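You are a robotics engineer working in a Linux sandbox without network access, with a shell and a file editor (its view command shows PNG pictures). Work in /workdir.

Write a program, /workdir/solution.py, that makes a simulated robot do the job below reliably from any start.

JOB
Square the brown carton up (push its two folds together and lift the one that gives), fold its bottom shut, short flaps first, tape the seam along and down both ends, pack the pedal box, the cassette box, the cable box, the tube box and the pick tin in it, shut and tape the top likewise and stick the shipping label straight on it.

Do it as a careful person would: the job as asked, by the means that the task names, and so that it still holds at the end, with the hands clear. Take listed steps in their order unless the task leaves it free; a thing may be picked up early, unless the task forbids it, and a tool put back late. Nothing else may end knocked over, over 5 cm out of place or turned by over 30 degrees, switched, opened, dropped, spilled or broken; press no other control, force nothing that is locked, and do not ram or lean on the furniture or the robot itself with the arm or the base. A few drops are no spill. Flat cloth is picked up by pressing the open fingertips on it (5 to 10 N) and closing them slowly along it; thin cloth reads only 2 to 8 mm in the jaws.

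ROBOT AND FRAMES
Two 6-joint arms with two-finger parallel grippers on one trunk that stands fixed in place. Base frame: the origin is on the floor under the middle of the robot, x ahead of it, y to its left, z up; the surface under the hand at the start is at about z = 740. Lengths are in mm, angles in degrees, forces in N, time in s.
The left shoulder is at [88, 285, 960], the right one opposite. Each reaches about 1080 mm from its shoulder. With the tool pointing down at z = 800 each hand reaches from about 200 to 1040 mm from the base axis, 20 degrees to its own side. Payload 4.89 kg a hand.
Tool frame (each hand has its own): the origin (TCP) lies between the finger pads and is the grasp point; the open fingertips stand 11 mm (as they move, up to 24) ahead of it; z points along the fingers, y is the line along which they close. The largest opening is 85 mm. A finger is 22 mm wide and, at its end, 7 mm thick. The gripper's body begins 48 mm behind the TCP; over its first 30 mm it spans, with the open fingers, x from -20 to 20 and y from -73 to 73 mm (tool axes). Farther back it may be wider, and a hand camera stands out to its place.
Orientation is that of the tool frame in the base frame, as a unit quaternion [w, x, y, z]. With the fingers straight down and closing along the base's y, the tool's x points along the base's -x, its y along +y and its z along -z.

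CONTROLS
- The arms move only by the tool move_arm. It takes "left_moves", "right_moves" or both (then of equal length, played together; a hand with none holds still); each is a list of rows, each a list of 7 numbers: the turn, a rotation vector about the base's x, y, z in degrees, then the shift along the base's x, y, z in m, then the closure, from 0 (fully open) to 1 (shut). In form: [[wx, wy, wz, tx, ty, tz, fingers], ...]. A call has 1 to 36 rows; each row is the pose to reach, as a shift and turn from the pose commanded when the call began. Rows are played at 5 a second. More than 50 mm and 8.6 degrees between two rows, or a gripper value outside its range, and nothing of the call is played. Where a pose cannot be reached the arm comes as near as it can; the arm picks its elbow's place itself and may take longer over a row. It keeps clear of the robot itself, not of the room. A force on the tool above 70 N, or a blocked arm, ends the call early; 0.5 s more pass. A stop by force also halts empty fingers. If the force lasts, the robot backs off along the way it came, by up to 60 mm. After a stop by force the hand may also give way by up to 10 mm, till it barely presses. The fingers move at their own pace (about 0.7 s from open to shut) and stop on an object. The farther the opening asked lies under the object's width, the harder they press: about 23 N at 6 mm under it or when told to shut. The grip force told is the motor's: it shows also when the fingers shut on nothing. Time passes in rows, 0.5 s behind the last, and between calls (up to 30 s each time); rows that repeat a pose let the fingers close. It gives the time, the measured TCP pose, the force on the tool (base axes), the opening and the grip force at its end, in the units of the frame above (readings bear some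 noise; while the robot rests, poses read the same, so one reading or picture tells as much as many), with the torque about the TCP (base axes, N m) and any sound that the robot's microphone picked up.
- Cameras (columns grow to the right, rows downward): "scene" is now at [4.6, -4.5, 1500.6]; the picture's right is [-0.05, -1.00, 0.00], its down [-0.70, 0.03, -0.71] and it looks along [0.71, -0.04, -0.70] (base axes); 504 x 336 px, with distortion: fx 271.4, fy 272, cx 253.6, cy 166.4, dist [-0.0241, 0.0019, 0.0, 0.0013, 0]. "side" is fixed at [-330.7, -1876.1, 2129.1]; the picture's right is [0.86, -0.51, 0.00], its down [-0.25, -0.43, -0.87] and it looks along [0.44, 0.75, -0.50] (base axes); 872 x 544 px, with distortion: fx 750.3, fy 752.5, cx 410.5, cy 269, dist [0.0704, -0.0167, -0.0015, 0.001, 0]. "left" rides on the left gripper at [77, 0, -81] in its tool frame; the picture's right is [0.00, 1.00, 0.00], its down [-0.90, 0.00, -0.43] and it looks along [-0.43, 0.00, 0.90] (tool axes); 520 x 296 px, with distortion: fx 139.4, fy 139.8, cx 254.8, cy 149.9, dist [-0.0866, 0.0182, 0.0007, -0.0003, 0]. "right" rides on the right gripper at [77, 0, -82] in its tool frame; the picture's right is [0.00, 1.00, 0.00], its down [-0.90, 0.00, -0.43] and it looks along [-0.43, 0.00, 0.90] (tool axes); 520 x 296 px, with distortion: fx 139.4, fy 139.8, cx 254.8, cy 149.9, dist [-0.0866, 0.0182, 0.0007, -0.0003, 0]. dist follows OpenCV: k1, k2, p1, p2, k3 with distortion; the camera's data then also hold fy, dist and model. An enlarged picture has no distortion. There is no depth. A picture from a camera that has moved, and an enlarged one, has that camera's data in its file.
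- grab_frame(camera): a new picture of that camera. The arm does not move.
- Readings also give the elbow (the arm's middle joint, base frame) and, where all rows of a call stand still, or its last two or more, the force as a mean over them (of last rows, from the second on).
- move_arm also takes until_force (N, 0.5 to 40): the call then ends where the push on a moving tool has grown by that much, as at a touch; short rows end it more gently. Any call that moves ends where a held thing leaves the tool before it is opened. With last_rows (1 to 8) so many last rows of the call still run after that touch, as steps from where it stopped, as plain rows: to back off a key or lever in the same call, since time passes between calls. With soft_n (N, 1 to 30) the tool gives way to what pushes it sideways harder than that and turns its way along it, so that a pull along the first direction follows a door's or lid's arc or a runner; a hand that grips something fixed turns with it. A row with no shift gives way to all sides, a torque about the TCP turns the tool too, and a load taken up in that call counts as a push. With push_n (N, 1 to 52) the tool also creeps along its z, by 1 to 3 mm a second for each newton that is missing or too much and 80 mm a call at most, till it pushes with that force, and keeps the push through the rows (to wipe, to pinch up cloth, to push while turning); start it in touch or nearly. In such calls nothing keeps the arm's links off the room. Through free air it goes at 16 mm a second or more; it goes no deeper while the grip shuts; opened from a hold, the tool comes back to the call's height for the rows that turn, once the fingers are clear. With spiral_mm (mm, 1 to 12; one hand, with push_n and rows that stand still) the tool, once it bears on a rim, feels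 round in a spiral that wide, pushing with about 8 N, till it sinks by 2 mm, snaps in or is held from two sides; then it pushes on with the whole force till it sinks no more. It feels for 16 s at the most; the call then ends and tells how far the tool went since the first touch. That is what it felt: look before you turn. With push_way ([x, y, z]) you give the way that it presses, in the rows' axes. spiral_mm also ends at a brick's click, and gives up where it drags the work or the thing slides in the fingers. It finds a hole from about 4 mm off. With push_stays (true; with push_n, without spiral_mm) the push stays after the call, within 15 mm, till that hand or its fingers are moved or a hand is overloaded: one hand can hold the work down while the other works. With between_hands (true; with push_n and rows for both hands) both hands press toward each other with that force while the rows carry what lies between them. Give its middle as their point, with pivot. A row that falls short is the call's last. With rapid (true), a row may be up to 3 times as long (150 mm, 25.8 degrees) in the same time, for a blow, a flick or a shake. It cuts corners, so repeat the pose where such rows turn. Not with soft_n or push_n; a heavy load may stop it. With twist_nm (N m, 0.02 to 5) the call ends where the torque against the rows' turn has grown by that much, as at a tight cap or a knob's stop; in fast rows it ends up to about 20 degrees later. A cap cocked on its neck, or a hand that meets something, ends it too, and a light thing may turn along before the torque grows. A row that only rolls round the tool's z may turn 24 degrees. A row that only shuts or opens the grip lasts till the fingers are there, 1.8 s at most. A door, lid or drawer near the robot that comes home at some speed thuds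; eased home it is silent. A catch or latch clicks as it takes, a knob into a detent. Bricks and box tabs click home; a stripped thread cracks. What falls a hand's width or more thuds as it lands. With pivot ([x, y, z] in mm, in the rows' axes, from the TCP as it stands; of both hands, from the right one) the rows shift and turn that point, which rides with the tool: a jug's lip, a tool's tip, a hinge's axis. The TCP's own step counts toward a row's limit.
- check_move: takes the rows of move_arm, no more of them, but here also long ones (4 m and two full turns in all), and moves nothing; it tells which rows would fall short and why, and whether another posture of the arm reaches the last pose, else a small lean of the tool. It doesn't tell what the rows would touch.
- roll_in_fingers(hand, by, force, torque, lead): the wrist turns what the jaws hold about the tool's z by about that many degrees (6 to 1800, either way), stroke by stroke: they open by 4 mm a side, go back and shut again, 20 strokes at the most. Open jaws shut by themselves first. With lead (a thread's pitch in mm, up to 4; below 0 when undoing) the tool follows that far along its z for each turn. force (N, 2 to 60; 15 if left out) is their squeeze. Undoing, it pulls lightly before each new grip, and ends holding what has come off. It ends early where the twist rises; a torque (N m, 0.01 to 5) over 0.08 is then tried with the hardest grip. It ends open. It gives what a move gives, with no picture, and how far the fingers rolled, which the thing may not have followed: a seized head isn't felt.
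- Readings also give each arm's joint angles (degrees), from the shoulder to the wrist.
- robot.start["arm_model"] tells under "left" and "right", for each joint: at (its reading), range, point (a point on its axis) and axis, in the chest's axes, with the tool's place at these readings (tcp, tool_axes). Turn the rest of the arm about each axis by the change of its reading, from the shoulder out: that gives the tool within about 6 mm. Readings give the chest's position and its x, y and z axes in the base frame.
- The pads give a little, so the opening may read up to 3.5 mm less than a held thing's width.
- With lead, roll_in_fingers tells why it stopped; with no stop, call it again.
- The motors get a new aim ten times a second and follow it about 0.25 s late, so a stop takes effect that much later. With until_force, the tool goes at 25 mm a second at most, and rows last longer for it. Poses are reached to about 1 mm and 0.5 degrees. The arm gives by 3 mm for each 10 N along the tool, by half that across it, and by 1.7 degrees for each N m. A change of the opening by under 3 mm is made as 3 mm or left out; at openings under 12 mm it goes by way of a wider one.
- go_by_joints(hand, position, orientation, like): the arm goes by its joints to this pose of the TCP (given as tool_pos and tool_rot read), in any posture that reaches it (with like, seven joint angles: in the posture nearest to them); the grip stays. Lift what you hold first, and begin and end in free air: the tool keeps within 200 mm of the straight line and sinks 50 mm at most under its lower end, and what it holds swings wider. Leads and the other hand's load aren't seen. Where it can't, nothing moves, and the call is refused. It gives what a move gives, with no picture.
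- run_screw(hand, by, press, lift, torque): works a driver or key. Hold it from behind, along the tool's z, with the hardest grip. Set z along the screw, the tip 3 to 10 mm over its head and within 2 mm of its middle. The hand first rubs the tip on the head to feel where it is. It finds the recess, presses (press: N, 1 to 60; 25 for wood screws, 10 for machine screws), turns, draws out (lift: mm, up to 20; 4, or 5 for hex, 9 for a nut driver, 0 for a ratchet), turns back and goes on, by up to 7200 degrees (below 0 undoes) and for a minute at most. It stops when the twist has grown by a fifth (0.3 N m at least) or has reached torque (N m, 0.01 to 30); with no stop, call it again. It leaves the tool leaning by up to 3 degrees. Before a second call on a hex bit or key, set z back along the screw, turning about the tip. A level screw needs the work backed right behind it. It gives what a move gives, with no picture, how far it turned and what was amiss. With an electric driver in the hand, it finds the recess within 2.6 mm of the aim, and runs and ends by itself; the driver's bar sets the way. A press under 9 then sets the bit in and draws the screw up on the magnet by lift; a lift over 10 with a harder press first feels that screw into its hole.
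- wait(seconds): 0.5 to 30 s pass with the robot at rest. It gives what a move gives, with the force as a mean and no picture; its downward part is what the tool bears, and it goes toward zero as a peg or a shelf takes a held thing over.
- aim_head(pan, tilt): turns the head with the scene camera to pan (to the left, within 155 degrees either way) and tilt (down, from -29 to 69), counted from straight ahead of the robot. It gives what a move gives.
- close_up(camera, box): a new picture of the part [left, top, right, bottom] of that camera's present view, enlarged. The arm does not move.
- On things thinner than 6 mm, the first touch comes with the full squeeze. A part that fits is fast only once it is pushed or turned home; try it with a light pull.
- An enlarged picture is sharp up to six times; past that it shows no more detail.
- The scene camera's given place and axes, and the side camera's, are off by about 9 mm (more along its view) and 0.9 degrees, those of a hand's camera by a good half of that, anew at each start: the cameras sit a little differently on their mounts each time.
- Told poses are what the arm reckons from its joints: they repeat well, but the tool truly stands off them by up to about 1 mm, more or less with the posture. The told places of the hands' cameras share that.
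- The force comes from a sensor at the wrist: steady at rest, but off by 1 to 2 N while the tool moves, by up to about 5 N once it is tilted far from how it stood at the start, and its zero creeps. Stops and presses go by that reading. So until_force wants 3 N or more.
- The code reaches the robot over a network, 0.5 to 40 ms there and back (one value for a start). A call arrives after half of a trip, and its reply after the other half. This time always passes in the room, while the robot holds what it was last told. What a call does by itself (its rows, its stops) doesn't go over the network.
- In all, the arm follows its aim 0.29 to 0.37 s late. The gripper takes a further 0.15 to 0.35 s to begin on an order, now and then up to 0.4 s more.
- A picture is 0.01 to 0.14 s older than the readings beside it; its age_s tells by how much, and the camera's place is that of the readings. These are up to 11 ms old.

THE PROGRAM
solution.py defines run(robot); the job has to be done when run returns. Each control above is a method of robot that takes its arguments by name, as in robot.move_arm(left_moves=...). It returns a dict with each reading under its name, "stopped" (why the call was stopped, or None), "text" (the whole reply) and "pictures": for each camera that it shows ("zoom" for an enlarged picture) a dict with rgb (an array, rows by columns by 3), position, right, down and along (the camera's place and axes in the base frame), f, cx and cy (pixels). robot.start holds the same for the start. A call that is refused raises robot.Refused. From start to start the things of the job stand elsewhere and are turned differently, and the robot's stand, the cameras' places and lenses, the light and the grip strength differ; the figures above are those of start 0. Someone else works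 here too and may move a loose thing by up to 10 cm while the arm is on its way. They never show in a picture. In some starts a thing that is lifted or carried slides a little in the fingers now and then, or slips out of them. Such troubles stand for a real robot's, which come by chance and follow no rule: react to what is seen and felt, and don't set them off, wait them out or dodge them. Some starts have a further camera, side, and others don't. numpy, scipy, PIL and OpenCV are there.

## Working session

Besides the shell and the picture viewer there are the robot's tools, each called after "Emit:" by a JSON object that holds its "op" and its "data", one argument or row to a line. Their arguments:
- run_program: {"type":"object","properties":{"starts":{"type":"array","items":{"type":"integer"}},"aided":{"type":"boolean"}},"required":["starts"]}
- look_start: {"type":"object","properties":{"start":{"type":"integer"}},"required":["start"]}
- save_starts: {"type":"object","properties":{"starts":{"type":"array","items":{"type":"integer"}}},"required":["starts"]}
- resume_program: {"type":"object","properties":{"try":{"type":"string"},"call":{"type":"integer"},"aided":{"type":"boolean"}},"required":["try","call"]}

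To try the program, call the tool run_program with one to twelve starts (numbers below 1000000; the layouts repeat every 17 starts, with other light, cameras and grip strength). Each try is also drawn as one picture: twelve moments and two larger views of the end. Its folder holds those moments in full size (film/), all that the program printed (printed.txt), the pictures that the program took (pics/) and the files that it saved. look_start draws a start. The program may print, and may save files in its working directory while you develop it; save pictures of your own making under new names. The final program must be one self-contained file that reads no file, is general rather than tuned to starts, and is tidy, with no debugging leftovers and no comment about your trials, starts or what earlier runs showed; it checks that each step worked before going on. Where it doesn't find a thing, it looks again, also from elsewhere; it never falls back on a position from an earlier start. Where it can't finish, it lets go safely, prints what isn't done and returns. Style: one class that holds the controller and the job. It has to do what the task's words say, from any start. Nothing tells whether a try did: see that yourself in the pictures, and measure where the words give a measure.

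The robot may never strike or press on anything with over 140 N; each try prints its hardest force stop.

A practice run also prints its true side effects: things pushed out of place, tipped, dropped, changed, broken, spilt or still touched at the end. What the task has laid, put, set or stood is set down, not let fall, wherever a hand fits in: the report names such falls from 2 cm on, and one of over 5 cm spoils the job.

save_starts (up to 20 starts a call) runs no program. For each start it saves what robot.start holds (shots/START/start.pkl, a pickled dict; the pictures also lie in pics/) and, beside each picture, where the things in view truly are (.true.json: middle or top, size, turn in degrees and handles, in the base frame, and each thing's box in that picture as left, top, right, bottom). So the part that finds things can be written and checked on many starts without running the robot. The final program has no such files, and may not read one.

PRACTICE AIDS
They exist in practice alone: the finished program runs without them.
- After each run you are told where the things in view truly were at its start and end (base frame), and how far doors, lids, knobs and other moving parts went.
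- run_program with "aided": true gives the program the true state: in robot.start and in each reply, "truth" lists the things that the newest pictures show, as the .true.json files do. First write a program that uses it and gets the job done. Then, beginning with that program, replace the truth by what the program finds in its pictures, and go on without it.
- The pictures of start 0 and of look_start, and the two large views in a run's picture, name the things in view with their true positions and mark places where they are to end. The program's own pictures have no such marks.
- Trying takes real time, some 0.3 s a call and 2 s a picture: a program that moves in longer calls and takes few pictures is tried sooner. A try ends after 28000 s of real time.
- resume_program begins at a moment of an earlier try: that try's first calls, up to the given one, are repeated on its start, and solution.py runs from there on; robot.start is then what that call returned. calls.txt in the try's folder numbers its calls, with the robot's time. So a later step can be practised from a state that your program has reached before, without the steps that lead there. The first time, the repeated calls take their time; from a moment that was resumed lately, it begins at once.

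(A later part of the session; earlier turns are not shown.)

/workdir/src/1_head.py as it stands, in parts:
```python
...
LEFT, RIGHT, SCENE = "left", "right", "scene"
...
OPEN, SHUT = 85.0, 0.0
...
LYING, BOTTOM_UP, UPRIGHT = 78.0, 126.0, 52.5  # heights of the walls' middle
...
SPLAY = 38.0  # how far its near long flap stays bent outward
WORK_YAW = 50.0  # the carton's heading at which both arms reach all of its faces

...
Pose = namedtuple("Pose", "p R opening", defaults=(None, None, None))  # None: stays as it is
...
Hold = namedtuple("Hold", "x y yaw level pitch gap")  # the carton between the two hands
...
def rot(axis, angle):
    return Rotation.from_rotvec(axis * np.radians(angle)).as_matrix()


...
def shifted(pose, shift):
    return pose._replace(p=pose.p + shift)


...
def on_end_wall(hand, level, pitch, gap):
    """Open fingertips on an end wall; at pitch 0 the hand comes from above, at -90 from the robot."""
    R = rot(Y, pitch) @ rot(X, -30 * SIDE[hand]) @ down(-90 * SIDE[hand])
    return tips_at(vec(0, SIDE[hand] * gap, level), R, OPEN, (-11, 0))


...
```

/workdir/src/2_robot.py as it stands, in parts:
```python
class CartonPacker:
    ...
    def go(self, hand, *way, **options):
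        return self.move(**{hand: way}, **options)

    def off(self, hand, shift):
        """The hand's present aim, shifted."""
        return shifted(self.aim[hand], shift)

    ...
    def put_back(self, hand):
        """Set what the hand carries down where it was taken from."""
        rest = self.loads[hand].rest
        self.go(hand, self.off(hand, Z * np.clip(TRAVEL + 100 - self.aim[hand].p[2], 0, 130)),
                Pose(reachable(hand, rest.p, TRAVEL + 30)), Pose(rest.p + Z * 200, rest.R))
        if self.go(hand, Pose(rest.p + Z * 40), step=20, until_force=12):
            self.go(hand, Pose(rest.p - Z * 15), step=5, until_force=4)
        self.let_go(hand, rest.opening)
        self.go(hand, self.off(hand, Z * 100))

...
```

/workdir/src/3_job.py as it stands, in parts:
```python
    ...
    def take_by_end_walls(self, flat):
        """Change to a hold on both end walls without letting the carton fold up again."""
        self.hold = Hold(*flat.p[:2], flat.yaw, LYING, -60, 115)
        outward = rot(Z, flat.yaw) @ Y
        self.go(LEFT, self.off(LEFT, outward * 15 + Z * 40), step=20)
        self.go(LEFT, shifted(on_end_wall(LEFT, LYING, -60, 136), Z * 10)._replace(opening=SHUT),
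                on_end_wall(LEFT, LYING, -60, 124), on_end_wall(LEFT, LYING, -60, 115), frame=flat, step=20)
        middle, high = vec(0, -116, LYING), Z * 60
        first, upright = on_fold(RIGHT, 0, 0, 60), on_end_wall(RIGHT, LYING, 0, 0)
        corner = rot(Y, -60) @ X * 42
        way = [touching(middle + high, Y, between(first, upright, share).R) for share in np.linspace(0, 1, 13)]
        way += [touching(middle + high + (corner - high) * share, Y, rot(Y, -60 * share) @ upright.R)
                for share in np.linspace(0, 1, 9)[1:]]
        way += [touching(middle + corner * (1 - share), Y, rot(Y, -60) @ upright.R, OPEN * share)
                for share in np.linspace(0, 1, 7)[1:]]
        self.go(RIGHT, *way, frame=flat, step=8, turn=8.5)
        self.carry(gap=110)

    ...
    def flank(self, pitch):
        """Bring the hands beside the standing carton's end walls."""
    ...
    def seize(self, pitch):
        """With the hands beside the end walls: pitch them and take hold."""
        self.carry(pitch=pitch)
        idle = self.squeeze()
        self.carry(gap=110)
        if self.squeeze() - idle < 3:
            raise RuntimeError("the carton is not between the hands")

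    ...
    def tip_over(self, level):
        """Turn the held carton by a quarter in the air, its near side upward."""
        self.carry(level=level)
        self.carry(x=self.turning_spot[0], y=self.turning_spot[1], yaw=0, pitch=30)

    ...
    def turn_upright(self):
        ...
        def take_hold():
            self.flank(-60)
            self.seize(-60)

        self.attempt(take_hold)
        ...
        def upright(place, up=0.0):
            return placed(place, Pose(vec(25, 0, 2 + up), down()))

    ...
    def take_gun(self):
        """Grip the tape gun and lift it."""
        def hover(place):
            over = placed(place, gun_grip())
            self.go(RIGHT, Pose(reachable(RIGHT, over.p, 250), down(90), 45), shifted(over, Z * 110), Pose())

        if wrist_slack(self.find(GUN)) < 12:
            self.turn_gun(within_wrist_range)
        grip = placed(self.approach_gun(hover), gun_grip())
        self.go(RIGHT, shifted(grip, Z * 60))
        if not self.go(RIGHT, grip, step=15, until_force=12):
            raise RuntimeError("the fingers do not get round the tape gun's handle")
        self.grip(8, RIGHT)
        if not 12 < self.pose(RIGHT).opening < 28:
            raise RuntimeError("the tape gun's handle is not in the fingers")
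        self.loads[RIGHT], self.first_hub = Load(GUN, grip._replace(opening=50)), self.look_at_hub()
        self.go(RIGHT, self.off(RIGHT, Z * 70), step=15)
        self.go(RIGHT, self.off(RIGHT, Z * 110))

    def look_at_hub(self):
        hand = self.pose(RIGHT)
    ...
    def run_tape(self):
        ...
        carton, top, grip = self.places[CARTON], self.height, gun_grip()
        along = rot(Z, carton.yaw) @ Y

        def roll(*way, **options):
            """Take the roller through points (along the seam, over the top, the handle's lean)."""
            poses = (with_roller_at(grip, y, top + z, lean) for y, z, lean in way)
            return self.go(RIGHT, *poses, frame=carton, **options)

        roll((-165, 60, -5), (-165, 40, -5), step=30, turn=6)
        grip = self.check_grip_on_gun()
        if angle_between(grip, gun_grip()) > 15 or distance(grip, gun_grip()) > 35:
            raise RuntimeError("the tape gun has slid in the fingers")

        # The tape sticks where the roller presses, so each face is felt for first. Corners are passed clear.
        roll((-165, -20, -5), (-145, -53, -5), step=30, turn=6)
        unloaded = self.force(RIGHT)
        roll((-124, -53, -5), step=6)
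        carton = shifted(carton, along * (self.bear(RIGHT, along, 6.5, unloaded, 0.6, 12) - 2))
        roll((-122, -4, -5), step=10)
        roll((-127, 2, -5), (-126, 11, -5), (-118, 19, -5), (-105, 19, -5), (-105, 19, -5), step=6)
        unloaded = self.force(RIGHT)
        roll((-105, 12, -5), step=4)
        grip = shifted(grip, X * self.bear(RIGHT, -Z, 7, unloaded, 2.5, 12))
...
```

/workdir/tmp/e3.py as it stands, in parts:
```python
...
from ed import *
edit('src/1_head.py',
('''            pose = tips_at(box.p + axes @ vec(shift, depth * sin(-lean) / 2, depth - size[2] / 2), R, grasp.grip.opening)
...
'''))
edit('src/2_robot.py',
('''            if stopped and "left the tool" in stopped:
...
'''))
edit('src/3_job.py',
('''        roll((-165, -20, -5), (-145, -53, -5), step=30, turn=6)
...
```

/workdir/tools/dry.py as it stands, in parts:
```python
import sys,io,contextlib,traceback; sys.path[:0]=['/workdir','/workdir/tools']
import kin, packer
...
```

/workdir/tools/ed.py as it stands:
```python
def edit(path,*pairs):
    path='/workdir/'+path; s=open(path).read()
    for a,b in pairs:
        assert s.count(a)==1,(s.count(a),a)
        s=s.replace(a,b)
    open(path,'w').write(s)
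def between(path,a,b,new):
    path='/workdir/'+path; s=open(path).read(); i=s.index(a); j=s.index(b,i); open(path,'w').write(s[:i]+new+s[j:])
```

```bash
cd /workdir
python3 - <<'EOF'
import sys; sys.path[:0]=['/workdir/tools']
from ed import *
edit('src/1_head.py',("WORK_YAW = 50.0","LOW_PITCH = -48.0  # of the hands before a quarter turn; any lower, and the wrists would touch the items\nWORK_YAW = 50.0"))
edit('src/3_job.py',
("Hold(*flat.p[:2], flat.yaw, LYING, -60, 115)","Hold(*flat.p[:2], flat.yaw, LYING, LOW_PITCH, 115)"),
("""        self.go(LEFT, shifted(on_end_wall(LEFT, LYING, -60, 136), Z * 10)._replace(opening=SHUT),
                on_end_wall(LEFT, LYING, -60, 124), on_end_wall(LEFT, LYING, -60, 115), frame=flat, step=20)""",
"""        near, *nearer = (on_end_wall(LEFT, LYING, LOW_PITCH, gap) for gap in (136, 124, 115))
        self.go(LEFT, shifted(near, Z * 10)._replace(opening=SHUT), *nearer, frame=flat, step=20)"""),
("corner = rot(Y, -60) @ X * 42","corner = rot(Y, LOW_PITCH) @ X * 42"),
("rot(Y, -60 * share) @ upright.R","rot(Y, LOW_PITCH * share) @ upright.R"),
("rot(Y, -60) @ upright.R, OPEN","rot(Y, LOW_PITCH) @ upright.R, OPEN"),
("yaw=0, pitch=30)","yaw=0, pitch=LOW_PITCH + 90)"),
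("""            self.flank(-60)
            self.seize(-60)""","""            self.flank(LOW_PITCH)
            self.seize(LOW_PITCH)"""),
("        self.seize(-60)\n        self.tip_over(110)","        self.seize(LOW_PITCH)\n        self.tip_over(110)"),
("self.go(RIGHT, self.off(RIGHT, Z * 110))\n\n    def look_at_hub","self.go(RIGHT, self.off(RIGHT, Z * 85))\n\n    def look_at_hub"),
("roll((-165, 60, -5), (-165, 40, -5), step=30, turn=6)","roll((-185, 0, -5), (-185, 0, -5), step=30, turn=6)"),
("roll((-165, -20, -5), (-145, -53, -5), step=30, turn=6)","roll((-145, -53, -5), step=30)"))
edit('src/2_robot.py',("Pose(rest.p + Z * 200, rest.R))","Pose(rest.p + Z * 160, rest.R))"))
EOF
grep -n "\-60" src/*.py; sh tools/build.sh; sed -n 80,120p tools/dry.py; time python3 tools/dry.py "range(17)" 2>&1 | cut -c1-420
```

```text
src/1_head.py:506:        starts = [Place(middle, yaw) for yaw in (-60, -15, 30, 75)]
src/1_head.py:645:        response = cv2.filter2D(plan, -1, kernel, borderType=cv2.BORDER_CONSTANT)[60:-60, 60:-60]
src/1_head.py:647:            best = response.max(), (*points[60:-60, 60:-60].reshape(-1, 3)[response.argmax()][:2], yaw)
        d=Dry(i)
        try:
            for name,step in d.steps(): step()
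        except Exception: print(traceback.format_exc()[-400:])
        print(i,'turn',d.turning_spot[:2],'work',d.work_spot.p[:2],'t',round(d.robot.t),'|','; '.join(f'{k[0]} {k[1]} {v}' for k,v in d.robot.bad.items()))
    return o.getvalue()
if __name__=='__main__':
    from multiprocessing import Pool
    for o in Pool(2).map(dry,eval(sys.argv[1])): print(o,end='')
0 turn [705.  -5.] work [705. -15.] t 575 | square_up/overfold l reach -19; square_up/overfold l j3 -10; turn_upright/set_down r gun 7; pick/lift_item l cassette box 8
1 turn [705. -15.] work [705. -15.] t 614 | square_up/overfold l j3 -2; square_up/overfold l reach -21; turn_upright/set_down r gun 8; pick/lift_item l cassette box 8
2 turn [705.  15.] work [705. -10.] t 560 | open_carton/push_folds r gun 9; square_up/overfold l j3 0; square_up/overfold l reach -16; turn_upright/set_down r gun 0; bring_to_work/seize r gun 8; pick/lift_item l cassette box 8
3 turn [705. -15.] work [705. -15.] t 615 | square_up/overfold l j3 -2; square_up/overfold l reach -21; turn_upright/set_down r gun 8; pick/lift_item l cassette box 8
4 turn [705. -15.] work [705. -15.] t 608 | square_up/overfold l j3 -2; square_up/overfold l reach -21; pick/lift_item l cassette box 8
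5 turn [705. -15.] work [705. -15.] t 561 | square_up/overfold l j3 -2; square_up/overfold l reach -21; pick/lift_item l cassette box 8
6 turn [705. -15.] work [705. -15.] t 613 | open_carton/push_folds r gun 1; square_up/overfold l j3 -2; square_up/overfold l reach -21; turn_upright/set_down r gun 8; pick/lift_item l cassette box 8
7 turn [705. -30.] work [705. -15.] t 613 | open_carton/push_folds l tube box 3; open_carton/push_folds r gun 5; square_up/overfold l reach -23; square_up/overfold l j3 -6; turn_upright/set_down r gun 8; pick/lift_item l cassette box 8
8 turn [705. -15.] work [705. -15.] t 625 | square_up/overfold l j3 -2; square_up/overfold l reach -21; pick/lift_item l cassette box 8
9 turn [700.  55.] work [690.  10.] t 562 | run_tape/roll armgap 29; turn_upright/set_down r gun -1; bring_to_work/seize r gun 5; bring_to_work/set_down r gun 4; turn_upright/bring_to_work r gun 8; pick/lift_item l cassette box 8
10 turn [705.  20.] work [700.  -5.] t 612 | square_up/overfold l reach -10; square_up/overfold l j3 -17; turn_upright/set_down r gun 8; pick/lift_item l cassette box 8
11 turn [705. -15.] work [705. -15.] t 614 | open_carton/push_folds l pedal box 2; square_up/overfold l j3 -2; square_up/overfold l reach -21; pick/lift_item l cassette box 8
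12 turn [705. -10.] work [705. -15.] t 617 | square_up/overfold l reach -20; square_up/overfold l j3 -4; turn_upright/set_down r gun 8; pick/lift_item l cassette box 8
13 turn [705. -15.] work [705. -15.] t 613 | square_up/overfold l j3 -2; square_up/overfold l reach -21; pick/lift_item l cassette box 9
14 turn [705.  25.] work [695.   0.] t 641 | square_up/overfold l reach -15; square_up/overfold l j3 -9; turn_upright/set_down r gun 8; pick/lift_item l cassette box 8
15 turn [705. -15.] work [705. -15.] t 577 | square_up/overfold l j3 -2; square_up/overfold l reach -21; turn_upright/set_down r gun 2; pick/lift_item l cassette box 8
16 turn [705. -15.] work [705. -15.] t 573 | square_up/overfold l j3 -2; square_up/overfold l reach -21; pick/lift_item l cassette box 8
real	0m58.080s
user	1m48.117s
sys	0m0.152s
```

```bash
cd /workdir && wc src/*.py && cat tools/build.sh
```

```text
  805  5173 38374 src/1_head.py
  322  1856 17016 src/2_robot.py
  649  3684 34025 src/3_job.py
 1776 10713 89415 total
#!/bin/bash
cd /workdir && cat src/*.py > packer.py && python3 -c "import packer"
```

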